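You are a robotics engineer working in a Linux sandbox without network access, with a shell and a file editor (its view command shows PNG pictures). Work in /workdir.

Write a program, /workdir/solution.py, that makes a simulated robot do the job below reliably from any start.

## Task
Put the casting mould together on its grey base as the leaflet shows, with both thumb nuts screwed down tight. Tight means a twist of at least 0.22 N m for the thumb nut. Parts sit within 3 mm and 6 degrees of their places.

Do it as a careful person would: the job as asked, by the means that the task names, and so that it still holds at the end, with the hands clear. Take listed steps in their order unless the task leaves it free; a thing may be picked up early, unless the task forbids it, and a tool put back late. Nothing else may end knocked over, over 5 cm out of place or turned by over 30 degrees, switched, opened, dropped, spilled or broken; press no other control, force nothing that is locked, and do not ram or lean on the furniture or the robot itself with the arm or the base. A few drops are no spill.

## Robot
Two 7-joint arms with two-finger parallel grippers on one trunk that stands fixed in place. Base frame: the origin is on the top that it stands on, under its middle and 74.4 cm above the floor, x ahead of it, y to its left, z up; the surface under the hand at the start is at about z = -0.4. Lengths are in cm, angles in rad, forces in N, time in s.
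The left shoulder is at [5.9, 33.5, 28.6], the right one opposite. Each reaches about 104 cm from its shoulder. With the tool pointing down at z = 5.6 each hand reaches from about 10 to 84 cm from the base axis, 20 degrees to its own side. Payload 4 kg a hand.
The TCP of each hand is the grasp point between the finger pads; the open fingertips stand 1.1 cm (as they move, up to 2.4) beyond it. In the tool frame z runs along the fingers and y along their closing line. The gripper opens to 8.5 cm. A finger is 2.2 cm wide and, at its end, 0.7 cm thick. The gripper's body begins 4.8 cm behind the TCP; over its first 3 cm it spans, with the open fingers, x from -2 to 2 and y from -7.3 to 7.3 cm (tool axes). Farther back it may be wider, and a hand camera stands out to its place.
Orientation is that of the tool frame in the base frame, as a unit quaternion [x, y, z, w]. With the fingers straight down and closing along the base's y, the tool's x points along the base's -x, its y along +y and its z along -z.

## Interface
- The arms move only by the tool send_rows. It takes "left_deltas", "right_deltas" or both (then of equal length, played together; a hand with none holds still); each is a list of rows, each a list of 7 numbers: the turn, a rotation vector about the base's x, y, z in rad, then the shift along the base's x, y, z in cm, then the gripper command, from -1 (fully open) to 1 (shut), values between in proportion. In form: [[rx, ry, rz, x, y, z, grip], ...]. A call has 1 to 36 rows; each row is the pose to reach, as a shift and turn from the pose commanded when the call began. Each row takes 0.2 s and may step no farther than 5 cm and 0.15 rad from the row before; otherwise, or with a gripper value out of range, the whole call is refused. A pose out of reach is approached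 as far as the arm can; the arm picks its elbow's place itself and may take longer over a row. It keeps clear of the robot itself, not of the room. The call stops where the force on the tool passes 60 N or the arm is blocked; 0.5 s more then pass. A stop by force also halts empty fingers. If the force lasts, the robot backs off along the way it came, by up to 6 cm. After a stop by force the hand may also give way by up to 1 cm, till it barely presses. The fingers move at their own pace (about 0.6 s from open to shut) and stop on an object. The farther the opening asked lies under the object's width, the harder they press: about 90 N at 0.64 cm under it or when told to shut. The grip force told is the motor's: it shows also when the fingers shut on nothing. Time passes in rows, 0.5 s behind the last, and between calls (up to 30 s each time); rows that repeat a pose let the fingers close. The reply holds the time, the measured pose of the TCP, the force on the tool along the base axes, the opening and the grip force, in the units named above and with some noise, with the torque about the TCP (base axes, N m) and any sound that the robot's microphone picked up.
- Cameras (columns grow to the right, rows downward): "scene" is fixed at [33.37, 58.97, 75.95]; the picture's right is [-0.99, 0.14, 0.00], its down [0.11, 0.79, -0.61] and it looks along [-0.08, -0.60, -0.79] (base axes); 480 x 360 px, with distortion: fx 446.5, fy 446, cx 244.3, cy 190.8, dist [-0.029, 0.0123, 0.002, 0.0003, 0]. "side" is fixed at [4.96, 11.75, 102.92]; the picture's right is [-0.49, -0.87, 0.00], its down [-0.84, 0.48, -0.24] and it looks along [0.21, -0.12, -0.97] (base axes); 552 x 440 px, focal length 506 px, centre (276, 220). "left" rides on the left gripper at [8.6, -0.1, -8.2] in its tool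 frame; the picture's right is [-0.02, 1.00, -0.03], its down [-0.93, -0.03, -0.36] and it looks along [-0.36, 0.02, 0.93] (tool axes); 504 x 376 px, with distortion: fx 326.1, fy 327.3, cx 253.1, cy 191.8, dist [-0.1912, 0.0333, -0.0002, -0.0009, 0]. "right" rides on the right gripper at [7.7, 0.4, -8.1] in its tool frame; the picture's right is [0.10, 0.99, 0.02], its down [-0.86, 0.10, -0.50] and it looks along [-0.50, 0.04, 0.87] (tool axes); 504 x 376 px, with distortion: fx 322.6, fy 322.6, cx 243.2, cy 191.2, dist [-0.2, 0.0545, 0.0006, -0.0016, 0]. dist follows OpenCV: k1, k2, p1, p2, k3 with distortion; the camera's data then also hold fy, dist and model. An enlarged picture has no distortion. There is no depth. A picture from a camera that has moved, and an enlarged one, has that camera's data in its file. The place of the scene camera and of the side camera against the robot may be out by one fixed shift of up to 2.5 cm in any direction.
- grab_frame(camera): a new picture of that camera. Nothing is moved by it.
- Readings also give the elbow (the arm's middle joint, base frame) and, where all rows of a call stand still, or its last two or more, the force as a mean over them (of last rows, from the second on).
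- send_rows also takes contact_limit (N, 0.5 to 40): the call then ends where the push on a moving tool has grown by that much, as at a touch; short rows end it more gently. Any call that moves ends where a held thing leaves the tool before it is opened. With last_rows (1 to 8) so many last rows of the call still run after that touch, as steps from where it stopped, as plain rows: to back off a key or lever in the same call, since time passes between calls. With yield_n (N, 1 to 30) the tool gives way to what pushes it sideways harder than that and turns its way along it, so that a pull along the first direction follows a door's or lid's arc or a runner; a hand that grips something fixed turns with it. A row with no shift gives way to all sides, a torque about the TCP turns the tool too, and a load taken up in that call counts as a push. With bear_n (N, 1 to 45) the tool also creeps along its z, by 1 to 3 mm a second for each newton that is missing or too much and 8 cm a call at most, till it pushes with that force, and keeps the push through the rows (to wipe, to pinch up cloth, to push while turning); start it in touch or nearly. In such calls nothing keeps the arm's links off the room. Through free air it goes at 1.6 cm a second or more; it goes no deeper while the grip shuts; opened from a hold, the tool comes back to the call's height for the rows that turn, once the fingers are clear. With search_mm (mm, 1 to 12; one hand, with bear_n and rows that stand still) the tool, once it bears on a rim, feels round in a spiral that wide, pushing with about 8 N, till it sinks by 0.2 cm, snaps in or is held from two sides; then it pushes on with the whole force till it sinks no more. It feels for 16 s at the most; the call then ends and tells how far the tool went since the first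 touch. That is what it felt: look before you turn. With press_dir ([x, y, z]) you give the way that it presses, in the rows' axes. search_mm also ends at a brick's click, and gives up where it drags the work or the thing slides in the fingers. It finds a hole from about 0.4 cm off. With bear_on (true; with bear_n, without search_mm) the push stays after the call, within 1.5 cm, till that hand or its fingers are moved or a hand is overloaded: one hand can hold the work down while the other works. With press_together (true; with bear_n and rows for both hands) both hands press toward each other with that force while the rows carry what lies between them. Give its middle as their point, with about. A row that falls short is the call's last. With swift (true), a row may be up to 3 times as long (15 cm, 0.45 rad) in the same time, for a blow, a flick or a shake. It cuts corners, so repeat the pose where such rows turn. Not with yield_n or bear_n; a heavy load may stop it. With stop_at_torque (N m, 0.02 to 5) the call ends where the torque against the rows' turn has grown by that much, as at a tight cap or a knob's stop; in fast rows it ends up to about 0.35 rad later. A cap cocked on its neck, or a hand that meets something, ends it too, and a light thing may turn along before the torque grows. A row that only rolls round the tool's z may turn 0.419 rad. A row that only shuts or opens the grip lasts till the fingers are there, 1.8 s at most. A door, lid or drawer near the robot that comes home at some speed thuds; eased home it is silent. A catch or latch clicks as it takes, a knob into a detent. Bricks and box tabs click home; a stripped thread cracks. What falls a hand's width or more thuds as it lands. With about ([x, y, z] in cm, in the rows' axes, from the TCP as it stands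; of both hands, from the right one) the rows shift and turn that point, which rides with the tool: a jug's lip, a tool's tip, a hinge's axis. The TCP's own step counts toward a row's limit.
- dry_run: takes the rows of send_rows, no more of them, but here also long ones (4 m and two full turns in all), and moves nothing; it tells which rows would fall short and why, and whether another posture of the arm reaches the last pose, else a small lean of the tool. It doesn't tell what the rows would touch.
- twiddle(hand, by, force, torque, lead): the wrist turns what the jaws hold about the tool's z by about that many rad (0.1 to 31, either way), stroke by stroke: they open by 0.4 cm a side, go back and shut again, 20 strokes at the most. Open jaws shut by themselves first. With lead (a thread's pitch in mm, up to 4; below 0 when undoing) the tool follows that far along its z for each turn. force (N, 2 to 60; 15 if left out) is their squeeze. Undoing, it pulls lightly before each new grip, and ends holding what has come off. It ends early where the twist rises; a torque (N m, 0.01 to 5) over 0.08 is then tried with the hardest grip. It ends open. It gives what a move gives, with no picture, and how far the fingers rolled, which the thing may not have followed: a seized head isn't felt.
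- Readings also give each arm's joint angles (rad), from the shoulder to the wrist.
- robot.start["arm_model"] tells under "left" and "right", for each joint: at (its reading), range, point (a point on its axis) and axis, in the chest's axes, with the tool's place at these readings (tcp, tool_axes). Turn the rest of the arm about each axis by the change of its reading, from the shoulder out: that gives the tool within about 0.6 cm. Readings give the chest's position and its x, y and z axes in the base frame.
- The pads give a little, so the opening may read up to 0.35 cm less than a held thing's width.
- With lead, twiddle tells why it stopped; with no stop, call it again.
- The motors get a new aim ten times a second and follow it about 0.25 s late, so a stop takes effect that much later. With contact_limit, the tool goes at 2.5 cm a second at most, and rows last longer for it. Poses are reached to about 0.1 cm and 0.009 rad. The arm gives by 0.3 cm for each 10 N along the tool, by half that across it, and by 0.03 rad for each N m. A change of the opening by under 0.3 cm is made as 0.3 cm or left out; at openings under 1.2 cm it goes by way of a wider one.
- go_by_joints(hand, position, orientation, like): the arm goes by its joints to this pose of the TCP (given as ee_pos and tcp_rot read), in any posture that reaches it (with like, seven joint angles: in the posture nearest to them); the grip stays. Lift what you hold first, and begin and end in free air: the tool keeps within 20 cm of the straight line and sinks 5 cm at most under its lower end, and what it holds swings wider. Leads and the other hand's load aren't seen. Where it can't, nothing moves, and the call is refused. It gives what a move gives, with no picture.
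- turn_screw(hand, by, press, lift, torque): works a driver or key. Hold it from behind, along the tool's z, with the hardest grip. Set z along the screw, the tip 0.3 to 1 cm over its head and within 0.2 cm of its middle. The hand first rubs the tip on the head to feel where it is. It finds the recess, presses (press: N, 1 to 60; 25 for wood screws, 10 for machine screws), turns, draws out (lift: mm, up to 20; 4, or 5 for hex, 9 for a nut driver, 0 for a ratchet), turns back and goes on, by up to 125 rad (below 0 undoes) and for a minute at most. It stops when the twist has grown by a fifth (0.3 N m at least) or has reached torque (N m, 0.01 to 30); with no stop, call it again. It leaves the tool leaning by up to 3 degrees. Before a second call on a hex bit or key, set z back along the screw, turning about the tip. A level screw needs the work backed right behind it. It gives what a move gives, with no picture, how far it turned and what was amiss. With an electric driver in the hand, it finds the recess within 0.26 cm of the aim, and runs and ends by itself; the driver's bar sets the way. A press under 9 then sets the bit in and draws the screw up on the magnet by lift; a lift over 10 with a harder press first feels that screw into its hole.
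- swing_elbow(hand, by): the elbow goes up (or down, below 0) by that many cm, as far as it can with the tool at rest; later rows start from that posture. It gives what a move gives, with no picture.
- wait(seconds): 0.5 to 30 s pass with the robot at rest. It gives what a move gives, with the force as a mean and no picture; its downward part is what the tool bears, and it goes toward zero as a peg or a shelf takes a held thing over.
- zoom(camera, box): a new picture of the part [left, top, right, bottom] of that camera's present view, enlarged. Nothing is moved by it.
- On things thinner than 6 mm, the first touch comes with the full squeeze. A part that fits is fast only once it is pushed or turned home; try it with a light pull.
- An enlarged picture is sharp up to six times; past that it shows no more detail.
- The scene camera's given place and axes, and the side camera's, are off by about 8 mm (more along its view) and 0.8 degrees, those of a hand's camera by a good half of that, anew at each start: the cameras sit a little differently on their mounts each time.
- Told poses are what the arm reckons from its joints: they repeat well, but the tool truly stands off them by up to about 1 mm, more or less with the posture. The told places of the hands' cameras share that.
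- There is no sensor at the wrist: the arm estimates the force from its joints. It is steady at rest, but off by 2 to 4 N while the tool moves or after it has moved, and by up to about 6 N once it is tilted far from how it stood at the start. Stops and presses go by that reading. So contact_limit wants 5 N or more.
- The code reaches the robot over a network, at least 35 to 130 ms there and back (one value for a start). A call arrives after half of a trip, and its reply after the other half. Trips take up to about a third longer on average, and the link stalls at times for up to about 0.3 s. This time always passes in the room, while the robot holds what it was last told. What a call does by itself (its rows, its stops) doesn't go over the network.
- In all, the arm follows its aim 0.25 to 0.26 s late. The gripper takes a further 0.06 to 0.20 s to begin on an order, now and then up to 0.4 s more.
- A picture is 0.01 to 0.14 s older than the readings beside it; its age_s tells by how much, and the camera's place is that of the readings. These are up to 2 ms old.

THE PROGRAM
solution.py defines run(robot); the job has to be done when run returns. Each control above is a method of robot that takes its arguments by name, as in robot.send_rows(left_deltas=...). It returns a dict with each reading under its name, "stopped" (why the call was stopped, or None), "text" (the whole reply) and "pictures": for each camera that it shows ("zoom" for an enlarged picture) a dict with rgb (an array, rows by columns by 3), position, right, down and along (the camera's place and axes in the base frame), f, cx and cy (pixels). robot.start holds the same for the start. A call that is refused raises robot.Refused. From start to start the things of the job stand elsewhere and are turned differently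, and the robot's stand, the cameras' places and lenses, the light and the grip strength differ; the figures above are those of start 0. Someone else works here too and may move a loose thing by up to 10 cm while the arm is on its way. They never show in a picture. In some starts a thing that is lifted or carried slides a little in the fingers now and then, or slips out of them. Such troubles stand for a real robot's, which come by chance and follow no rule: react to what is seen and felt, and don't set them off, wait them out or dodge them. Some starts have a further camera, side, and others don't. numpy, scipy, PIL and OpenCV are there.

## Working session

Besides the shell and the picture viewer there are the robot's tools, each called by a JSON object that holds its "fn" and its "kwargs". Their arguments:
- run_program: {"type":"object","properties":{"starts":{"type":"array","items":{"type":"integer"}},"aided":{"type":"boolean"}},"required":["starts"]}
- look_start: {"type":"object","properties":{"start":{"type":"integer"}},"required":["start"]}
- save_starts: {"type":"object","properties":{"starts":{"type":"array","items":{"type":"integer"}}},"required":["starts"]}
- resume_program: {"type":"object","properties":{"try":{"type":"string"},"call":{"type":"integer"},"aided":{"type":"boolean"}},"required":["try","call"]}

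Start 0 reads:
t: 0.0
left_ee_pos: [41.89, 19.07, 31.86]
left_tcp_rot: [-0.001, 1.0, 0.0, 0.0]
left_contact_force: [0.0, 0.0, 0.0]
left_ft_torque: [0.0, 0.0, 0.0]
left_width: 8.52
left_grasp_force: 0.1
left_joint angles: [-0.164, 0.251, -0.682, 1.593, 0.162, 1.354, 2.602]
left_elbow: [15.8, 35.31, 69.39]
right_ee_pos: [44.13, -13.05, 31.15]
right_tcp_rot: [0.001, 1.0, 0.0, 0.001]
right_contact_force: [0.0, 0.0, 0.0]
right_ft_torque: [0.0, 0.0, 0.0]
right_width: 8.52
right_grasp_force: 0.1
right_joint angles: [0.075, 0.353, -0.579, 1.475, 0.195, 1.37, 2.475]
right_elbow: [20.21, -32.59, 68.2]
chest position: [-0.0, 0.0, 28.59]
chest axes: [[1.0, 0.0, 0.0], [0.0, 1.0, 0.0], [0.0, 0.0, 1.0]]
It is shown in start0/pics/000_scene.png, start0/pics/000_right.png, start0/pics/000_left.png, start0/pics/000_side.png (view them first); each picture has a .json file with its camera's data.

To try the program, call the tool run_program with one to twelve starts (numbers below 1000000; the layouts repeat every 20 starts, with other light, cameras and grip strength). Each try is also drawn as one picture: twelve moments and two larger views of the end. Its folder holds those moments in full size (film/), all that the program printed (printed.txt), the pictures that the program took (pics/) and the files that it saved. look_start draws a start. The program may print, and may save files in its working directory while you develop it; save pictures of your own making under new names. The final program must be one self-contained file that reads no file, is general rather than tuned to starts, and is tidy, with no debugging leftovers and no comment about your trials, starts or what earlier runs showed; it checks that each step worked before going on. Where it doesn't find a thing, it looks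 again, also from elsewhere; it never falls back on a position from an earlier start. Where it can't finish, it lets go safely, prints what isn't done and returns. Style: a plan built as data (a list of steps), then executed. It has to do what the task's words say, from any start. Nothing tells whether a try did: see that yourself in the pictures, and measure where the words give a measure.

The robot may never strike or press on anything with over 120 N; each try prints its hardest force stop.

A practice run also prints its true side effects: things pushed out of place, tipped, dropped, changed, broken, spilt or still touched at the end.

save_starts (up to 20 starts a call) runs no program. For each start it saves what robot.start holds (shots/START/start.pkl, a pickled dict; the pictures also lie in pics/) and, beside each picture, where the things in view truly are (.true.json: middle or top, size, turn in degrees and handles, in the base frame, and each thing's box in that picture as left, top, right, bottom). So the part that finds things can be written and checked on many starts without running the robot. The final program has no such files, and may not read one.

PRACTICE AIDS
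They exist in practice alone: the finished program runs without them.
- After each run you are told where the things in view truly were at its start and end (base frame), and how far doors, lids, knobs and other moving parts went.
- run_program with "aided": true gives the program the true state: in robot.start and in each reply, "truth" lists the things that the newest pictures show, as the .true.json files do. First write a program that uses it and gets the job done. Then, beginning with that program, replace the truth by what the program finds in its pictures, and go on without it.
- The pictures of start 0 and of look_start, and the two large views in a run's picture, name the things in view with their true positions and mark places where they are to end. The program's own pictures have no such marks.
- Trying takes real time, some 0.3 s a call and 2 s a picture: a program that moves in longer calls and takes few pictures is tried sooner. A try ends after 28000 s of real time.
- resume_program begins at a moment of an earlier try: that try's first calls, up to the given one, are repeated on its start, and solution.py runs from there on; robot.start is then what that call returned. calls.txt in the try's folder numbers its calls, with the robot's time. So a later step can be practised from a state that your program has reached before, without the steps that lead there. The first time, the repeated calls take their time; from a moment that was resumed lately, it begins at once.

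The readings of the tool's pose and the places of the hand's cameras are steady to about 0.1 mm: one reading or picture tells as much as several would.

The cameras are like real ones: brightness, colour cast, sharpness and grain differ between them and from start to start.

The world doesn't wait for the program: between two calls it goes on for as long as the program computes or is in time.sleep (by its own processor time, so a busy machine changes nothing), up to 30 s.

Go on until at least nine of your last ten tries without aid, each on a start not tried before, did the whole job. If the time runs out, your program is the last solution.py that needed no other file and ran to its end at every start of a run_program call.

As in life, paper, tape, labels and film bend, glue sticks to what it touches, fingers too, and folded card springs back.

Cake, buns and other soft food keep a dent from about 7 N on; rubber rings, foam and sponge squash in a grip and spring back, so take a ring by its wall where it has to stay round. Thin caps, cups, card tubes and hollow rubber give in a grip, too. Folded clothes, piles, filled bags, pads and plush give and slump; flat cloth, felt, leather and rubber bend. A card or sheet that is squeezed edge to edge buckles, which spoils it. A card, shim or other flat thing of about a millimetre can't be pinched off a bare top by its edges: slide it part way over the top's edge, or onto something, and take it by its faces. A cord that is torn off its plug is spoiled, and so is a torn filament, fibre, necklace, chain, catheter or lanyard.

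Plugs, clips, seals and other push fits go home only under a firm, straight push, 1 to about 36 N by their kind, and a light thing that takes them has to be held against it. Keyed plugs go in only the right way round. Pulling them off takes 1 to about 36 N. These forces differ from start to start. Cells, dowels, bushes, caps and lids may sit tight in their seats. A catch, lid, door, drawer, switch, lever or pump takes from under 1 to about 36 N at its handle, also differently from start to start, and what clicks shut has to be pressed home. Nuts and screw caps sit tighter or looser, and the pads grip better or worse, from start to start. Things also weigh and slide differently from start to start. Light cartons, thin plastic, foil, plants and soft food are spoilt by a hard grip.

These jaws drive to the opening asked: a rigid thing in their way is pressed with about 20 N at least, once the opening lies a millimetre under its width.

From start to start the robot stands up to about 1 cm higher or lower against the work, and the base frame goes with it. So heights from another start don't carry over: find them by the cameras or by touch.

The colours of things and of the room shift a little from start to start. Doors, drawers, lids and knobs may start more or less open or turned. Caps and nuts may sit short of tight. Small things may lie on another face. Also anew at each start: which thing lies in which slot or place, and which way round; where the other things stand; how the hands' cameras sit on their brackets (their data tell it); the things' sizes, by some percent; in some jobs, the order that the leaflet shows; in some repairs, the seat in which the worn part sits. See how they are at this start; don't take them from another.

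```bash
cd /workdir; ls -laR . | head -60; for f in start0/pics/*.json; do echo $f; cat $f; echo; done; nproc; free -g; python3 -c "import cv2,scipy,numpy;print(cv2.__version__,scipy.__version__,numpy.__version__)"
```

```text
.:
total 16
drwxr-xr-x  4 agent agent 4096 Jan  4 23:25 .
drwxr-xr-x 22 root  root  4096 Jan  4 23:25 ..
drwxr-xr-x  2 agent agent 4096 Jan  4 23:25 pics
drwxr-xr-x  3 agent agent 4096 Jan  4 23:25 start0

./pics:
total 8
drwxr-xr-x 2 agent agent 4096 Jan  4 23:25 .
drwxr-xr-x 4 agent agent 4096 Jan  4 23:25 ..

./start0:
total 12
drwxr-xr-x 3 agent agent 4096 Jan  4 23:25 .
drwxr-xr-x 4 agent agent 4096 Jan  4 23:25 ..
drwxr-xr-x 2 agent agent 4096 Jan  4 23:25 pics

./start0/pics:
total 1148
drwxr-xr-x 2 agent agent   4096 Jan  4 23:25 .
drwxr-xr-x 3 agent agent   4096 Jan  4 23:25 ..
-rw-r--r-- 1 agent agent    274 Jan  1  1970 000_left.json
-rw-r--r-- 1 agent agent 267889 Jan  1  1970 000_left.png
-rw-r--r-- 1 agent agent    273 Jan  1  1970 000_right.json
-rw-r--r-- 1 agent agent 244503 Jan  1  1970 000_right.png
-rw-r--r-- 1 agent agent    268 Jan  1  1970 000_scene.json
-rw-r--r-- 1 agent agent 266118 Jan  1  1970 000_scene.png
-rw-r--r-- 1 agent agent    196 Jan  1  1970 000_side.json
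-rw-r--r-- 1 agent agent 367656 Jan  1  1970 000_side.png
start0/pics/000_left.json
{"position": [33.37, 19.02, 40.0], "right": [0.0159, 0.9994, 0.0304], "down": [0.9327, -0.0257, 0.3598], "along": [0.3603, 0.0226, -0.9326], "f": 326.1, "cx": 253.1, "cy": 191.8, "fy": 327.3, "dist": [-0.1912, 0.0333, -0.0002, -0.0009, 0], "model": "radial", "age_s": 0.122}
start0/pics/000_right.json
{"position": [36.32, -12.73, 39.14], "right": [-0.1023, 0.9946, -0.0146], "down": [0.8591, 0.0957, 0.5028], "along": [0.5015, 0.0389, -0.8642], "f": 322.6, "cx": 243.2, "cy": 191.2, "fy": 322.6, "dist": [-0.2, 0.0545, 0.0006, -0.0016, 0], "model": "radial", "age_s": 0.122}
start0/pics/000_scene.json
{"position": [33.37, 58.97, 75.95], "right": [-0.9903, 0.1387, 0.0], "down": [0.11, 0.7856, -0.6089], "along": [-0.0844, -0.603, -0.7932], "f": 446.5, "cx": 244.3, "cy": 190.8, "fy": 446.0, "dist": [-0.029, 0.0123, 0.002, 0.0003, 0], "model": "radial", "age_s": 0.113}
start0/pics/000_side.json
{"position": [4.96, 11.75, 102.92], "right": [-0.4929, -0.8701, 0.0], "down": [-0.8444, 0.4783, -0.2412], "along": [0.2099, -0.1189, -0.9705], "f": 505.8, "cx": 276.0, "cy": 220.0, "age_s": 0.134}
2
               total        used        free      shared  buff/cache   available
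Mem:               3           0           3           0           0           3
Swap:              0           0           0
4.12.0 1.16.1 2.3.5
```

View /workdir/start0/pics/000_scene.png

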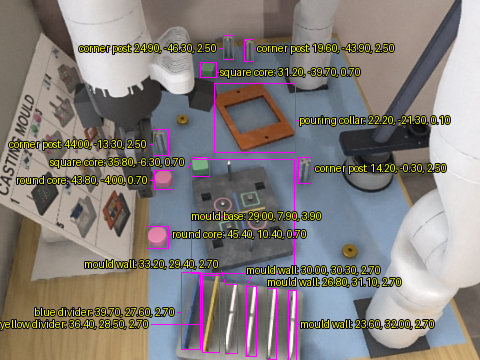

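View /workdir/start0/pics/000_right.png

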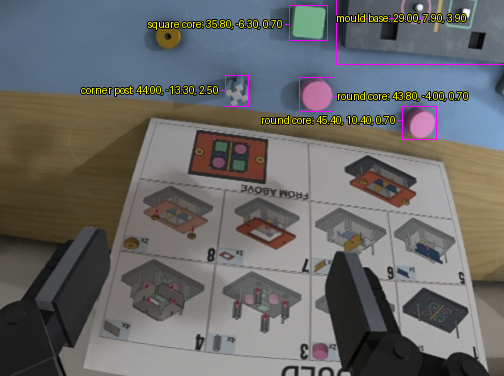

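View /workdir/start0/pics/000_left.png

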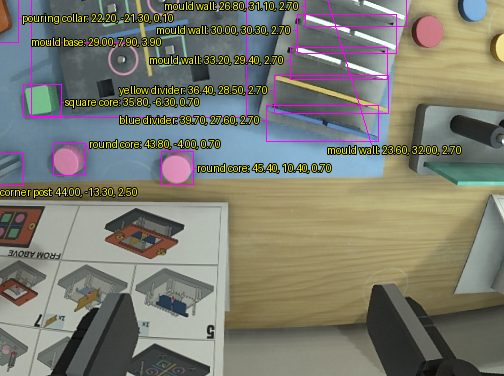

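View /workdir/start0/pics/000_side.png

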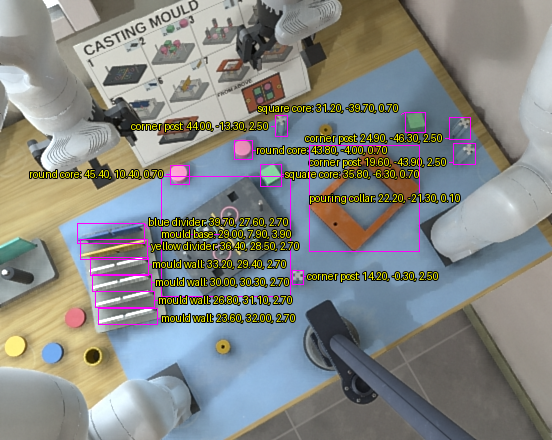

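{"fn": "save_starts", "kwargs": {"starts": [0,1,2,3,4,5,6,7,8,9,10,11,12,13,14,15,16,17,18,19]}}

```text
shots/0: start.pkl, pics/000_scene.true.json, pics/000_right.true.json, pics/000_left.true.json, pics/000_side.true.json
shots/1: start.pkl, pics/000_scene.true.json, pics/000_right.true.json, pics/000_left.true.json, pics/000_side.true.json
shots/2: start.pkl, pics/000_scene.true.json, pics/000_right.true.json, pics/000_left.true.json, pics/000_side.true.json
shots/3: start.pkl, pics/000_scene.true.json, pics/000_right.true.json, pics/000_left.true.json, pics/000_side.true.json
shots/4: start.pkl, pics/000_scene.true.json, pics/000_right.true.json, pics/000_left.true.json, pics/000_side.true.json
shots/5: start.pkl, pics/000_scene.true.json, pics/000_right.true.json, pics/000_left.true.json, pics/000_side.true.json
shots/6: start.pkl, pics/000_scene.true.json, pics/000_right.true.json, pics/000_left.true.json, pics/000_side.true.json
shots/7: start.pkl, pics/000_scene.true.json, pics/000_right.true.json, pics/000_left.true.json, pics/000_side.true.json
shots/8: start.pkl, pics/000_scene.true.json, pics/000_right.true.json, pics/000_left.true.json, pics/000_side.true.json
shots/9: start.pkl, pics/000_scene.true.json, pics/000_right.true.json, pics/000_left.true.json, pics/000_side.true.json
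shots/10: start.pkl, pics/000_scene.true.json, pics/000_right.true.json, pics/000_left.true.json, pics/000_side.true.json
shots/11: start.pkl, pics/000_scene.true.json, pics/000_right.true.json, pics/000_left.true.json, pics/000_side.true.json
shots/12: start.pkl, pics/000_scene.true.json, pics/000_right.true.json, pics/000_left.true.json, pics/000_side.true.json
shots/13: start.pkl, pics/000_scene.true.json, pics/000_right.true.json, pics/000_left.true.json, pics/000_side.true.json
shots/14: start.pkl, pics/000_scene.true.json, pics/000_right.true.json, pics/000_left.true.json, pics/000_side.true.json
shots/15: start.pkl, pics/000_scene.true.json, pics/000_right.true.json, pics/000_left.true.json, pics/000_side.true.json
shots/16: start.pkl, pics/000_scene.true.json, pics/000_right.true.json, pics/000_left.true.json, pics/000_side.true.json
shots/17: start.pkl, pics/000_scene.true.json, pics/000_right.true.json, pics/000_left.true.json, pics/000_side.true.json
shots/18: start.pkl, pics/000_scene.true.json, pics/000_right.true.json, pics/000_left.true.json, pics/000_side.true.json
shots/19: start.pkl, pics/000_scene.true.json, pics/000_right.true.json, pics/000_left.true.json, pics/000_side.true.json
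```

```bash
cd /workdir; ls -R shots | head -40; cat shots/0/pics/*side.true.json 2>/dev/null || find shots/0
```

```text
shots:
0
1
10
11
12
13
14
15
16
17
18
19
2
3
4
5
6
7
8
9

shots/0:
pics
start.pkl

shots/0/pics:
000_left.json
000_left.png
000_left.true.json
000_right.json
000_right.png
000_right.true.json
000_scene.json
000_scene.png
000_scene.true.json
000_side.json
000_side.png
000_side.true.json

{"time_s": 0.0, "things": [{"name": "mould base", "centre": [29.0, 7.9, 3.9], "size": [21.3, 15.8, 8.4], "yaw": -84.0, "tilt": 0, "foot_top_z": [-0.4, 8.1], "box": [161, 176, 290, 296]}, {"name": "round core", "centre": [43.8, -4.0, 0.7], "size": [3.7, 3.7, 2.0], "yaw": 135.0, "tilt": 0, "foot_top_z": [-0.4, 1.7], "box": [234, 140, 252, 159]}, {"name": "corner post", "centre": [24.9, -46.3, 2.5], "size": [1.9, 1.9, 5.7], "yaw": 35.0, "tilt": 0, "foot_top_z": [-0.4, 5.4], "box": [449, 117, 470, 139]}, {"name": "square core", "centre": [31.2, -39.7, 0.7], "size": [3.3, 3.3, 2.0], "yaw": -107.0, "tilt": 0, "foot_top_z": [-0.4, 1.7], "box": [405, 112, 425, 132]}, {"name": "corner post", "centre": [44.0, -13.3, 2.5], "size": [1.9, 1.9, 5.7], "yaw": 122.0, "tilt": 0, "foot_top_z": [-0.4, 5.4], "box": [275, 115, 287, 136]}, {"name": "square core", "centre": [35.8, -6.3, 0.7], "size": [3.3, 3.3, 2.0], "yaw": 2.0, "tilt": 0, "foot_top_z": [-0.4, 1.7], "box": [260, 164, 281, 186]}, {"name": "corner post", "centre": [19.6, -43.9, 2.5], "size": [1.9, 1.9, 5.7], "yaw": 98.0, "tilt": 0, "foot_top_z": [-0.4, 5.4], "box": [453, 143, 475, 164]}, {"name": "round core", "centre": [45.4, 10.4, 0.7], "size": [3.7, 3.7, 2.0], "yaw": 158.0, "tilt": 0, "foot_top_z": [-0.4, 1.7], "box": [170, 165, 189, 184]}, {"name": "corner post", "centre": [14.2, -0.3, 2.5], "size": [1.9, 1.9, 5.7], "yaw":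 147.0, "tilt": 0, "foot_top_z": [-0.4, 5.4], "box": [292, 270, 303, 284]}, {"name": "mould wall", "centre": [23.6, 32.0, 2.7], "size": [10.3, 0.5, 4.6], "yaw": 75.0, "tilt": 0, "foot_top_z": [0.4, 5.0], "box": [98, 308, 157, 324]}, {"name": "mould wall", "centre": [26.8, 31.1, 2.7], "size": [10.3, 0.5, 4.6], "yaw": 75.0, "tilt": 0, "foot_top_z": [0.4, 5.0], "box": [95, 291, 154, 307]}, {"name": "mould wall", "centre": [30.0, 30.3, 2.7], "size": [10.3, 0.5, 4.6], "yaw": 75.0, "tilt": 0, "foot_top_z": [0.4, 5.0], "box": [92, 274, 151, 291]}, {"name": "mould wall", "centre": [33.2, 29.4, 2.7], "size": [10.3, 0.5, 4.6], "yaw": 75.0, "tilt": 0, "foot_top_z": [0.4, 5.0], "box": [90, 257, 148, 275]}, {"name": "blue divider", "centre": [39.7, 27.6, 2.7], "size": [13.0, 0.5, 4.6], "yaw": 75.0, "tilt": 0, "foot_top_z": [0.4, 5.0], "box": [77, 223, 144, 243]}, {"name": "yellow divider", "centre": [36.4, 28.5, 2.7], "size": [13.0, 0.5, 4.6], "yaw": 75.0, "tilt": 0, "foot_top_z": [0.4, 5.0], "box": [80, 239, 147, 259]}, {"name": "pouring collar", "centre": [22.2, -21.3, 0.1], "size": [20.0, 13.5, 0.9], "yaw": -76.0, "tilt": 0, "foot_top_z": [-0.4, 0.6], "box": [309, 145, 419, 251]}]}
```

```bash
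cd /workdir; cat > summ.py <<'E'
import json,pickle,sys
for s in range(20):
    T={}
    for c in ['scene','side','left','right']:
        try: d=json.load(open(f'shots/{s}/pics/000_{c}.true.json'))
        except: continue
        for t in d['things']:
            T.setdefault((t['name'],tuple(t['centre'])),(t,[]))[1].append(c[:2])
    st=pickle.load(open(f'shots/{s}/start.pkl','rb'))
    print('=====',s,st['left_ee_pos'],st['right_ee_pos'],{k:[round(x) for x in v['position']] for k,v in st['pictures'].items() if k[0]=='s'})
    for k in sorted(T):
        t,c=T[k]; print('  ',t['name'],t['centre'],t['size'],t['yaw'],t['tilt'],t['foot_top_z'],','.join(c),{k:v for k,v in t.items() if k not in('name','centre','size','yaw','tilt','foot_top_z','box')} or '')
E
python3 summ.py > summ.txt; head -75 summ.txt; python3 -c "
import pickle
st=pickle.load(open('shots/0/start.pkl','rb'))
for k,v in st.items():
    if k!='pictures': print(k,v)
print({k:v for k,v in st['pictures']['left'].items() if k!='rgb'})
"
```

```text
===== 0 [41.89, 19.07, 31.86] [44.13, -13.05, 31.15] {'scene': [33, 59, 76], 'side': [5, 12, 103]}
   blue divider [39.7, 27.6, 2.7] [13.0, 0.5, 4.6] 75.0 0 [0.4, 5.0] sc,si,le,ri 
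   corner post [14.2, -0.3, 2.5] [1.9, 1.9, 5.7] 147.0 0 [-0.4, 5.4] sc,si,le,ri 
   corner post [19.6, -43.9, 2.5] [1.9, 1.9, 5.7] 98.0 0 [-0.4, 5.4] sc,si,le,ri 
   corner post [24.9, -46.3, 2.5] [1.9, 1.9, 5.7] 35.0 0 [-0.4, 5.4] sc,si,le,ri 
   corner post [44.0, -13.3, 2.5] [1.9, 1.9, 5.7] 122.0 0 [-0.4, 5.4] sc,si,le,ri 
   mould base [29.0, 7.9, 3.9] [21.3, 15.8, 8.4] -84.0 0 [-0.4, 8.1] sc,si,le,ri 
   mould wall [23.6, 32.0, 2.7] [10.3, 0.5, 4.6] 75.0 0 [0.4, 5.0] sc,si,le,ri 
   mould wall [26.8, 31.1, 2.7] [10.3, 0.5, 4.6] 75.0 0 [0.4, 5.0] sc,si,le,ri 
   mould wall [30.0, 30.3, 2.7] [10.3, 0.5, 4.6] 75.0 0 [0.4, 5.0] sc,si,le,ri 
   mould wall [33.2, 29.4, 2.7] [10.3, 0.5, 4.6] 75.0 0 [0.4, 5.0] sc,si,le,ri 
   pouring collar [22.2, -21.3, 0.1] [20.0, 13.5, 0.9] -76.0 0 [-0.4, 0.6] sc,si,le,ri 
   round core [43.8, -4.0, 0.7] [3.7, 3.7, 2.0] 135.0 0 [-0.4, 1.7] sc,si,le,ri 
   round core [45.4, 10.4, 0.7] [3.7, 3.7, 2.0] 158.0 0 [-0.4, 1.7] sc,si,le,ri 
   square core [31.2, -39.7, 0.7] [3.3, 3.3, 2.0] -107.0 0 [-0.4, 1.7] sc,si,le,ri 
   square core [35.8, -6.3, 0.7] [3.3, 3.3, 2.0] 2.0 0 [-0.4, 1.7] sc,si,le,ri 
   yellow divider [36.4, 28.5, 2.7] [13.0, 0.5, 4.6] 75.0 0 [0.4, 5.0] sc,si,le,ri 
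===== 1 [48.59, 34.19, 26.86] [45.05, -9.15, 26.58] {'scene': [-64, 60, 84], 'side': [3, -4, 101]}
   blue divider [30.7, 42.6, 2.5] [13.9, 0.5, 4.9] 99.0 0 [0.1, 5.0] sc,si,le,ri 
   corner post [12.9, -24.1, 2.3] [2.0, 2.0, 6.1] 38.0 0 [-0.7, 5.4] sc,si,le,ri 
   corner post [32.6, -24.7, 2.3] [2.0, 2.0, 6.1] -78.0 0 [-0.7, 5.4] sc,si,le,ri 
   corner post [47.2, -16.2, 2.3] [2.0, 2.0, 6.1] 98.0 0 [-0.7, 5.4] sc,si,le,ri 
   corner post [51.7, -14.4, 2.3] [2.0, 2.0, 6.1] -165.0 0 [-0.7, 5.4] sc,si,le,ri 
   mould base [26.6, 18.4, 3.8] [22.8, 16.8, 9.0] -80.0 0 [-0.7, 8.3] sc,si,le,ri 
   mould wall [16.6, 40.3, 2.5] [11.0, 0.5, 4.9] 99.0 0 [0.1, 5.0] sc,si,le,ri 
   mould wall [20.2, 40.8, 2.5] [11.0, 0.5, 4.9] 99.0 0 [0.1, 5.0] sc,si,le,ri 
   mould wall [23.7, 41.4, 2.5] [11.0, 0.5, 4.9] 99.0 0 [0.1, 5.0] sc,si,le,ri 
   mould wall [27.2, 42.0, 2.5] [11.0, 0.5, 4.9] 99.0 0 [0.1, 5.0] sc,si,le,ri 
   pouring collar [19.3, -10.2, -0.2] [21.4, 14.5, 1.0] -77.0 0 [-0.7, 0.3] sc,si,le,ri 
   round core [38.1, 29.9, 0.4] [4.0, 4.0, 2.2] 108.0 0 [-0.7, 1.5] sc,si,le,ri 
   round core [42.9, -0.4, 0.4] [4.0, 4.0, 2.2] 67.0 0 [-0.7, 1.5] sc,si,le,ri 
   square core [1.9, 19.7, 0.4] [3.6, 3.6, 2.2] -95.0 0 [-0.7, 1.5] sc,si,le,ri 
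   square core [37.8, -7.9, 0.4] [3.6, 3.6, 2.2] -88.0 0 [-0.7, 1.5] sc,si,le,ri 
   yellow divider [34.2, 43.2, 2.5] [13.9, 0.5, 4.9] 99.0 0 [0.1, 5.0] sc,si,le,ri 
===== 2 [39.99, 22.68, 32.7] [36.36, -9.74, 34.51] {'scene': [35, 71, 67], 'side': [-7, 2, 100]}
   blue divider [37.3, 32.5, 2.3] [13.5, 0.5, 4.8] -90.0 0 [-0.1, 4.7] sc,si,le,ri 
   corner post [13.7, -11.1, 2.1] [1.9, 1.9, 6.0] 96.0 0 [-0.9, 5.1] sc,si,le,ri 
   corner post [27.7, -40.5, 2.1] [1.9, 1.9, 6.0] 175.0 0 [-0.9, 5.1] sc,si,le,ri 
   corner post [34.9, -25.7, 2.1] [1.9, 1.9, 6.0] -51.0 0 [-0.9, 5.1] sc,si,le,ri 
   corner post [37.7, -17.6, 2.1] [1.9, 1.9, 6.0] -128.0 0 [-0.9, 5.1] sc,si,le,ri 
   mould base [29.1, 8.0, 3.5] [22.2, 16.4, 8.8] -82.0 0 [-0.9, 7.9] sc,si,le,ri 
   mould wall [19.9, 32.4, 2.3] [10.7, 0.5, 4.8] 90.0 0 [-0.1, 4.7] sc,si,le,ri 
   mould wall [23.3, 32.4, 2.3] [10.7, 0.5, 4.8] 90.0 0 [-0.1, 4.7] sc,si,le,ri 
   mould wall [26.8, 32.4, 2.3] [10.7, 0.5, 4.8] 90.0 0 [-0.1, 4.7] sc,si,le,ri 
   mould wall [30.3, 32.4, 2.3] [10.7, 0.5, 4.8] 90.0 0 [-0.1, 4.7] sc,si,le,ri 
   pouring collar [24.4, -20.0, -0.4] [20.9, 14.1, 1.0] -89.0 0 [-0.9, 0.1] sc,si,le,ri 
   round core [1.8, -12.5, 0.2] [3.9, 3.9, 2.1] 4.0 0 [-0.9, 1.2] sc,si,le,ri 
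   round core [35.6, -12.7, 0.2] [3.9, 3.9, 2.1] -51.0 0 [-0.9, 1.2] sc,si,le,ri 
   square core [41.1, 20.4, 0.2] [3.5, 3.5, 2.1] 101.0 0 [-0.9, 1.2] sc,si,le,ri 
   square core [41.8, 10.5, 0.2] [3.5, 3.5, 2.1] 125.0 0 [-0.9, 1.2] sc,si,le,ri 
   yellow divider [33.8, 32.5, 2.3] [13.5, 0.5, 4.8] -90.0 0 [-0.1, 4.7] sc,si,le,ri 
===== 3 [40.93, 47.48, 27.03] [37.59, 0.56, 31.3] {'scene': [19, 87, 59], 'side': [-35, 114, 43]}
   blue divider [35.2, 46.5, 2.6] [14.6, 0.5, 5.2] -76.0 0 [0.0, 5.2] sc,si,le,ri 
   corner post [13.4, -13.4, 2.4] [2.1, 2.1, 6.5] 3.0 0 [-0.8, 5.6] sc,si,le,ri 
   corner post [38.8, 8.3, 2.4] [2.1, 2.1, 6.5] 55.0 0 [-0.8, 5.6] sc,si,le,ri 
   corner post [40.5, 0.9, 2.4] [2.1, 2.1, 6.5] 80.0 0 [-0.8, 5.6] sc,si,le,ri 
   corner post [47.2, 2.5, 2.4] [2.1, 2.1, 6.5] -41.0 0 [-0.8, 5.6] sc,si,le,ri 
   mould base [26.1, 20.8, 3.9] [24.0, 17.7, 9.5] -84.0 0 [-0.8, 8.6] sc,si,le,ri 
   mould wall [17.0, 42.1, 2.6] [11.5, 0.5, 5.2] 104.0 0 [0.0, 5.2] sc,si,le,ri 
   mould wall [20.6, 42.9, 2.6] [11.5, 0.5, 5.2] 104.0 0 [0.0, 5.2] sc,si,le,ri 
   mould wall [24.3, 43.8, 2.6] [11.5, 0.5, 5.2] 104.0 0 [0.0, 5.2] sc,si,le,ri 
   mould wall [27.9, 44.7, 2.6] [11.5, 0.5, 5.2] 104.0 0 [0.0, 5.2] sc,si,le,ri 
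   pouring collar [29.3, -6.3, -0.3] [22.5, 15.2, 1.0] -80.0 0 [-0.8, 0.2] sc,si,le,ri 
   round core [40.5, 30.5, 0.3] [4.2, 4.2, 2.3] -89.0 0 [-0.8, 1.4] sc,si,le,ri 
   round core [42.2, 23.4, 0.3] [4.2, 4.2, 2.3] -147.0 0 [-0.8, 1.4] sc,si,le,ri 
   square core [10.0, 15.5, 0.3] [3.8, 3.8, 2.3] -65.0 0 [-0.8, 1.4] sc,si,le,ri 
   square core [41.7, -9.8, 0.3] [3.8, 3.8, 2.3] 11.0 0 [-0.8, 1.4] sc,si,le,ri 
   yellow divider [31.6, 45.6, 2.6] [14.6, 0.5, 5.2] -76.0 0 [0.0, 5.2] sc,si,le,ri 
===== 4 [44.33, 12.26, 28.21] [46.51, -28.19, 29.71] {'scene': [45, 96, 86], 'side': [5, 10, 102]}
   blue divider [36.2, 31.5, 3.0] [14.9, 0.5, 5.3] -84.0 0 [0.3, 5.6] sc,si,le,ri 
   corner post [15.5, -9.9, 2.8] [2.1, 2.1, 6.6] -152.0 0 [-0.5, 6.1] sc,si,le,ri 
   corner post [35.3, -34.3, 2.8] [2.1, 2.1, 6.6] -56.0 0 [-0.5, 6.1] sc,si,le,ri 
   corner post [44.6, -10.3, 2.8] [2.1, 2.1, 6.6] 173.0 0 [-0.5, 6.1] sc,si,le,ri 
   corner post [48.3, -27.7, 2.8] [2.1, 2.1, 6.6] 48.0 0 [-0.5, 6.1] sc,si,le,ri 
   mould base [26.7, 7.0, 4.3] [24.5, 18.1, 9.7] -85.0 0 [-0.5, 9.2] sc,si,le,ri 
stopped None
text t: 0.0
left_ee_pos: [41.89, 19.07, 31.86]
left_tcp_rot: [-0.001, 1.0, 0.0, 0.0]
left_contact_force: [0.0, 0.0, 0.0]
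left_ft_torque: [0.0, 0.0, 0.0]
left_width: 8.52
left_grasp_force: 0.1
left_joint angles: [-0.164, 0.251, -0.682, 1.593, 0.162, 1.354, 2.602]
left_elbow: [15.8, 35.31, 69.39]
right_ee_pos: [44.13, -13.05, 31.15]
right_tcp_rot: [0.001, 1.0, 0.0, 0.001]
right_contact_force: [0.0, 0.0, 0.0]
right_ft_torque: [0.0, 0.0, 0.0]
right_width: 8.52
right_grasp_force: 0.1
right_joint angles: [0.075, 0.353, -0.579, 1.475, 0.195, 1.37, 2.475]
right_elbow: [20.21, -32.59, 68.2]
chest position: [-0.0, 0.0, 28.59]
chest axes: [[1.0, 0.0, 0.0], [0.0, 1.0, 0.0], [0.0, 0.0, 1.0]]
t 0.0
left_ee_pos [41.89, 19.07, 31.86]
left_tcp_rot [-0.001, 1.0, 0.0, 0.0]
left_contact_force [0.0, 0.0, 0.0]
left_ft_torque [0.0, 0.0, 0.0]
left_width 8.52
left_grasp_force 0.1
left_joint angles [-0.164, 0.251, -0.682, 1.593, 0.162, 1.354, 2.602]
left_elbow [15.8, 35.31, 69.39]
right_ee_pos [44.13, -13.05, 31.15]
right_tcp_rot [0.001, 1.0, 0.0, 0.001]
right_contact_force [0.0, 0.0, 0.0]
right_ft_torque [0.0, 0.0, 0.0]
right_width 8.52
right_grasp_force 0.1
right_joint angles [0.075, 0.353, -0.579, 1.475, 0.195, 1.37, 2.475]
right_elbow [20.21, -32.59, 68.2]
chest position [-0.0, 0.0, 28.59]
chest axes [[1.0, 0.0, 0.0], [0.0, 1.0, 0.0], [0.0, 0.0, 1.0]]
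arm_model {'left': {'at': [-0.16493, 0.25115, -0.68173, 1.59279, 0.16179, 1.35507, 2.60298], 'range': [[-3.05433, 3.05433], [-2.19911, 2.19911], [-3.05433, 3.05433], [0.03491, 2.53073], [-3.05433, 3.05433], [-2.04204, 2.04204], [-3.05433, 3.05433]], 'point': [[6.0, 33.0, -12.83], [5.91, 33.53, 0.0], [10.97, 35.02, 20.38], [15.82, 35.32, 40.86], [33.02, 24.37, 36.49], [41.91, 19.07, 34.23], [41.9, 19.07, 17.48]], 'axis': [[0.0, 0.0, -1.0], [-0.1641, 0.9864, 0.0], [0.2452, 0.0408, 0.9686], [0.4747, 0.8661, -0.1566], [0.8397, -0.4989, -0.2142], [0.5109, 0.8596, 0.0007], [0.0002, 0.0007, -1.0]], 'slides': [False, False, False, False, False, False, False], 'tcp': [41.9, 19.08, 3.28], 'tool_axes': [[-1.0, -0.0024, -0.0002], [-0.0024, 1.0, 0.0007], [0.0002, 0.0007, -1.0]]}, 'right': {'at': [0.07453, 0.35308, -0.58015, 1.47445, 0.19583, 1.37096, 2.47575], 'range': [[-3.05433, 3.05433], [-2.19911, 2.19911], [-3.05433, 3.05433], [0.03491, 2.53073], [-3.05433, 3.05433], [-2.04204, 2.04204], [-3.05433, 3.05433]], 'point': [[6.0, -33.0, -12.83], [6.04, -33.54, 0.0], [13.34, -33.63, 19.74], [20.23, -32.58, 39.6], [35.95, -19.47, 35.61], [44.11, -13.05, 33.51], [44.12, -13.04, 16.77]], 'axis': [[0.0, 0.0, 1.0], [-0.0745, 0.9972, 0.0], [-0.3449, -0.0258, -0.9383], [-0.5752, 0.7958, 0.1895], [-0.7715, -0.6047, 0.1976], [-0.6171, 0.7869, -0.0013], [-0.0015, 0.0004, 1.0]], 'slides': [False, False, False, False, False, False, False], 'tcp': [44.14, -13.05, 2.56], 'tool_axes': [[-1.0, 0.0009, -0.0015], [0.0009, 1.0, -0.0004], [0.0015, -0.0004, -1.0]]}}
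{'position': array([33.37, 19.02, 40.  ]), 'right': array([0.0159, 0.9994, 0.0304]), 'down': array([ 0.9327, -0.0257,  0.3598]), 'along': array([ 0.3603,  0.0226, -0.9326]), 'f': 326.1, 'cx': 253.1, 'cy': 191.8, 'fy': 327.3, 'dist': array([-0.1912,  0.0333, -0.0002, -0.0009,  0.    ]), 'model': 'radial', 'age_s': 0.122}
```

```bash
cd /workdir; mkdir -p v; python3 -c "
from PIL import Image
for c,n in (('side',0),('scene',0)):
    ims=[Image.open(f'shots/{s}/pics/000_{c}.png') for s in range(9)]
    w,h=ims[0].size
    M=Image.new('RGB',(w*3,h*3))
    for i,im in enumerate(ims): M.paste(im,(i%3*w,i//3*h))
    M.save(f'v/m_{c}.png')
"
```

```text
(no output)
```

View /workdir/v/m_side.png

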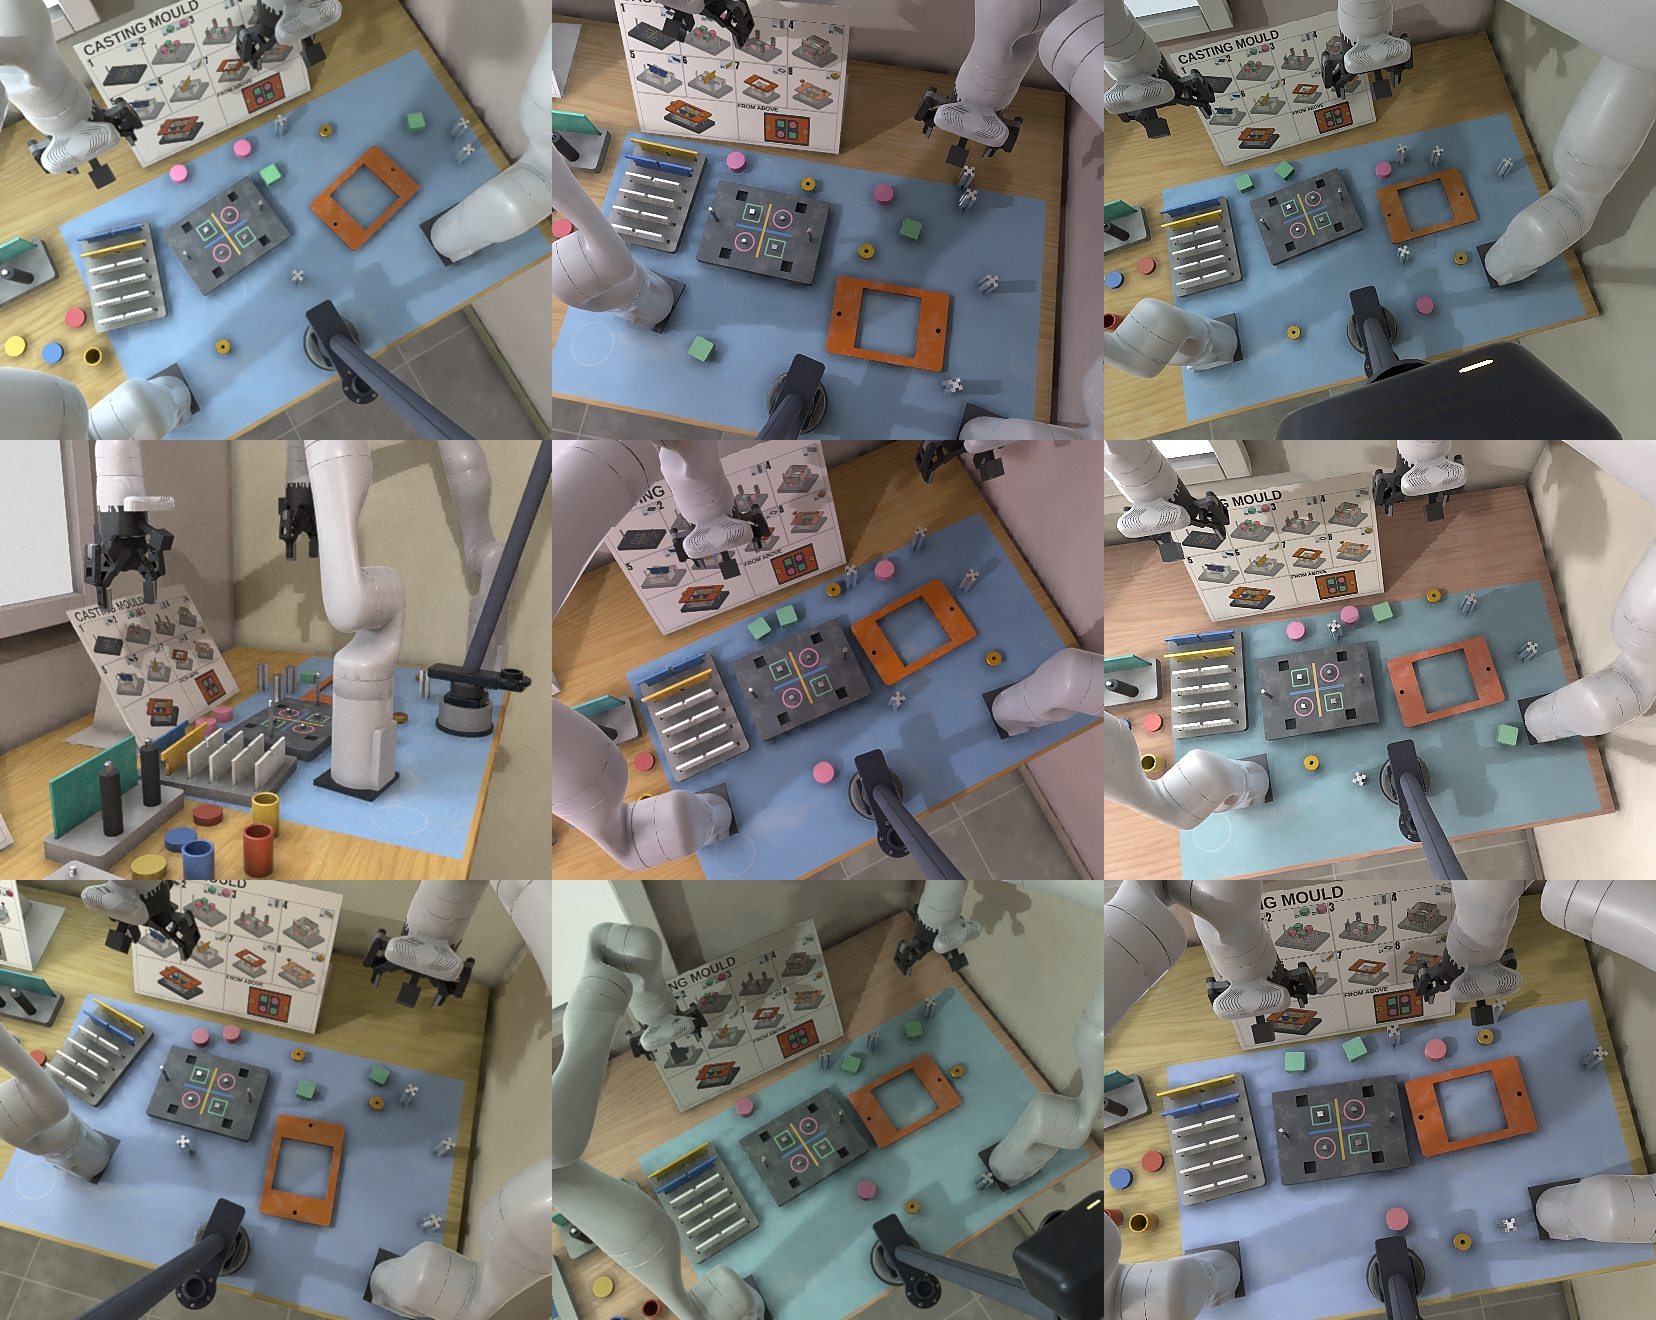

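```bash
cd /workdir; cat > truth.py <<'E'
import json
def truth(s):
    T={}
    for c in ['scene','side','left','right']:
        try: d=json.load(open(f'/workdir/shots/{s}/pics/000_{c}.true.json'))
        except: continue
        for t in d['things']: T[(t['name'],tuple(t['centre']))]=t
    return [T[k] for k in sorted(T)]
E
python3 -c "
from truth import *
for s in range(20):
    T=truth(s); g=lambda n:[t for t in T if t['name']==n]
    b=g('mould base')[0]; c=g('pouring collar')[0]
    f=lambda L:' '.join('(%d,%d)'%tuple(t['centre'][:2]) for t in L)
    print(s,'k=%.3f'%(b['size'][0]/21.3),'z',b['foot_top_z'][0],'B',f([b]),int(b['yaw']),'C',f([c]),int(c['yaw']),'W',f(g('mould wall')[:1]),f(g('blue divider')),int(g('mould wall')[0]['yaw']),'P',f(g('corner post')),'R',f(g('round core')),'S',f(g('square core')),set(t['tilt'] for t in T), set(t['name'] for t in T)-set(t['name'] for t in truth(0)) or '')
"; grep ===== summ.txt
cat > solution.py <<'E'
import numpy as np
def run(robot):
    robot.zoom(camera='right',box=[100,100,300,250])
    robot.zoom(camera='right',box=[270,110,470,260])
    print(robot.start.get('truth'))
    r=robot.go_by_joints(hand='left',position=[35,45,30],orientation=[0,1,0,0])
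    r=robot.go_by_joints(hand='right',position=[35,-45,30],orientation=[0,1,0,0])
    print(r['text'])
    for b in ([80,20,170,100],[135,5,225,80],[190,0,290,70],[100,70,210,135],[190,35,300,100],[140,100,220,160],[225,60,305,120]):
        robot.zoom(camera='side',box=b)
E
```

```text
0 k=1.000 z -0.4 B (29,7) -84 C (22,-21) -76 W (23,32) (39,27) 75 P (14,0) (19,-43) (24,-46) (44,-13) R (43,-4) (45,10) S (31,-39) (35,-6) {0} 
1 k=1.070 z -0.7 B (26,18) -80 C (19,-10) -77 W (16,40) (30,42) 99 P (12,-24) (32,-24) (47,-16) (51,-14) R (38,29) (42,0) S (1,19) (37,-7) {0} 
2 k=1.042 z -0.9 B (29,8) -82 C (24,-20) -89 W (19,32) (37,32) 90 P (13,-11) (27,-40) (34,-25) (37,-17) R (1,-12) (35,-12) S (41,20) (41,10) {0} 
3 k=1.127 z -0.8 B (26,20) -84 C (29,-6) -80 W (17,42) (35,46) 104 P (13,-13) (38,8) (40,0) (47,2) R (40,30) (42,23) S (10,15) (41,-9) {0} 
4 k=1.150 z -0.5 B (26,7) -85 C (29,-19) -79 W (17,29) (36,31) 96 P (15,-9) (35,-34) (44,-10) (48,-27) R (6,8) (44,-18) S (40,12) (40,5) {0} 
5 k=1.160 z -0.2 B (22,14) -92 C (19,-13) -87 W (19,39) (38,37) 85 P (2,9) (21,-32) (34,-22) (34,8) R (37,17) (38,4) S (4,-23) (37,-3) {0} 
6 k=1.052 z 0.0 B (27,15) -83 C (20,-9) 11 W (18,43) (32,40) 81 P (15,14) (19,-35) (34,-33) (42,-23) R (39,22) (42,16) S (36,-3) (45,-16) {0} 
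7 k=1.122 z -0.7 B (31,5) -85 C (30,-20) -88 W (21,30) (35,31) 95 P (5,-24) (46,-20) (47,-7) (47,-36) R (15,-1) (45,13) S (43,-13) (44,-31) {0} 
8 k=1.164 z -0.7 B (28,5) -92 C (29,-20) -87 W (22,29) (37,30) 95 P (5,-21) (33,-46) (45,-7) (47,-29) R (10,-2) (41,-16) S (44,12) (44,0) {0} 
9 k=1.028 z -0.1 B (22,12) -82 C (23,-15) -89 W (18,35) (32,35) 90 P (8,13) (11,-26) (39,-31) (42,-17) R (37,-8) (40,0) S (35,20) (35,12) {0} 
10 k=1.042 z -0.2 B (15,19) 6 C (28,-10) -89 W (18,37) (35,40) 100 P (14,-34) (35,-35) (39,-21) (41,1) R (13,-8) (33,27) S (32,-27) (38,16) {0} 
11 k=1.005 z -0.5 B (30,11) 90 C (21,-18) 4 W (18,37) (31,37) 89 P (25,-35) (34,-11) (36,-26) (43,-29) R (17,9) (43,15) S (9,25) (45,-2) {0} 
12 k=1.099 z -0.4 B (25,11) -88 C (20,-14) -102 W (14,33) (29,34) 91 P (7,4) (29,-33) (35,-10) (42,-25) R (38,-4) (40,19) S (7,-19) (40,37) {0} 
13 k=1.094 z -0.2 B (25,13) -86 C (24,-14) -83 W (14,36) (29,37) 93 P (33,-28) (36,-2) (45,-6) (46,-15) R (8,15) (37,16) S (40,7) (42,-24) {0} 
14 k=1.099 z -0.3 B (26,11) -78 C (28,-16) -79 W (15,35) (30,36) 96 P (3,13) (12,-4) (37,-33) (40,-37) R (36,23) (40,-13) S (12,4) (41,43) {0} 
15 k=1.094 z -0.8 B (23,12) -90 C (21,-12) -94 W (15,37) (33,37) 91 P (1,-17) (11,-2) (25,-36) (32,-18) R (21,-28) (38,-26) S (3,15) (36,3) {0} 
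16 k=1.094 z -0.4 B (28,17) -92 C (28,-8) -88 W (18,40) (36,38) 84 P (6,-16) (13,-7) (15,-27) (47,-14) R (7,14) (43,9) S (7,-10) (40,-6) {0} 
17 k=1.052 z 0.0 B (24,10) -6 C (26,-12) -96 W (18,35) (32,32) 79 P (2,8) (13,-21) (27,-32) (38,-7) R (39,-2) (45,17) S (33,-29) (40,10) {0} 
18 k=1.103 z -0.9 B (26,7) -90 C (26,-20) -73 W (16,29) (35,31) 95 P (12,-2) (13,-9) (16,-29) (41,-8) R (16,-43) (38,-12) S (43,-42) (45,-16) {0} 
19 k=1.070 z -0.6 B (23,8) 78 C (19,-17) -101 W (27,33) (41,31) 80 P (17,-31) (35,-1) (36,-27) (41,-34) R (42,18) (47,5) S (35,6) (42,-1) {0} 
===== 0 [41.89, 19.07, 31.86] [44.13, -13.05, 31.15] {'scene': [33, 59, 76], 'side': [5, 12, 103]}
===== 1 [48.59, 34.19, 26.86] [45.05, -9.15, 26.58] {'scene': [-64, 60, 84], 'side': [3, -4, 101]}
===== 2 [39.99, 22.68, 32.7] [36.36, -9.74, 34.51] {'scene': [35, 71, 67], 'side': [-7, 2, 100]}
===== 3 [40.93, 47.48, 27.03] [37.59, 0.56, 31.3] {'scene': [19, 87, 59], 'side': [-35, 114, 43]}
===== 4 [44.33, 12.26, 28.21] [46.51, -28.19, 29.71] {'scene': [45, 96, 86], 'side': [5, 10, 102]}
===== 5 [46.65, 27.93, 31.26] [44.8, -10.28, 31.61] {'scene': [31, 72, 75], 'side': [1, 6, 103]}
===== 6 [38.55, 25.06, 32.79] [43.54, -14.74, 35.71] {'scene': [-48, 95, 135], 'side': [-2, -13, 101]}
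===== 7 [53.41, 21.8, 26.04] [45.42, -29.87, 29.49] {'scene': [44, 64, 72], 'side': [-7, 22, 131]}
===== 8 [44.43, 11.61, 29.15] [42.66, -17.24, 26.69] {'scene': [-97, 126, 135], 'side': [10, 2, 105]}
===== 9 [44.21, 12.76, 27.4] [39.86, -22.88, 32.41] {'scene': [-45, 51, 114], 'side': [-4, -22, 100]}
===== 10 [51.71, 45.27, 24.57] [45.44, -7.0, 26.86] {'scene': [30, 75, 77], 'side': [4, 0, 108]}
===== 11 [44.64, 10.99, 31.57] [48.33, -24.76, 25.87] {'scene': [36, 64, 82], 'side': [5, -5, 104]}
===== 12 [48.16, 25.17, 28.34] [43.97, -13.45, 28.86] {'scene': [-33, 83, 96], 'side': [-2, 18, 102]}
===== 13 [43.03, 16.23, 34.31] [40.25, -22.11, 33.25] {'scene': [-50, 61, 149], 'side': [2, -10, 100]}
===== 14 [48.0, 25.46, 26.26] [42.89, -16.41, 33.13] {'scene': [-25, 63, 77], 'side': [0, -4, 112]}
===== 15 [51.67, 43.37, 30.19] [45.64, -5.45, 24.65] {'scene': [-5, 79, 121], 'side': [10, -2, 112]}
===== 16 [42.3, 18.05, 32.51] [41.49, -19.78, 33.29] {'scene': [34, 79, 66], 'side': [1, -8, 102]}
===== 17 [46.85, 27.51, 26.08] [42.94, -16.52, 28.11] {'scene': [-41, 64, 110], 'side': [-9, -3, 102]}
===== 18 [41.26, 35.41, 31.48] [37.54, -1.85, 27.25] {'scene': [-53, 74, 87], 'side': [-4, 16, 104]}
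===== 19 [44.65, 10.63, 26.31] [48.19, -40.15, 24.29] {'scene': [70, 116, 127], 'side': [-2, 9, 102]}
```

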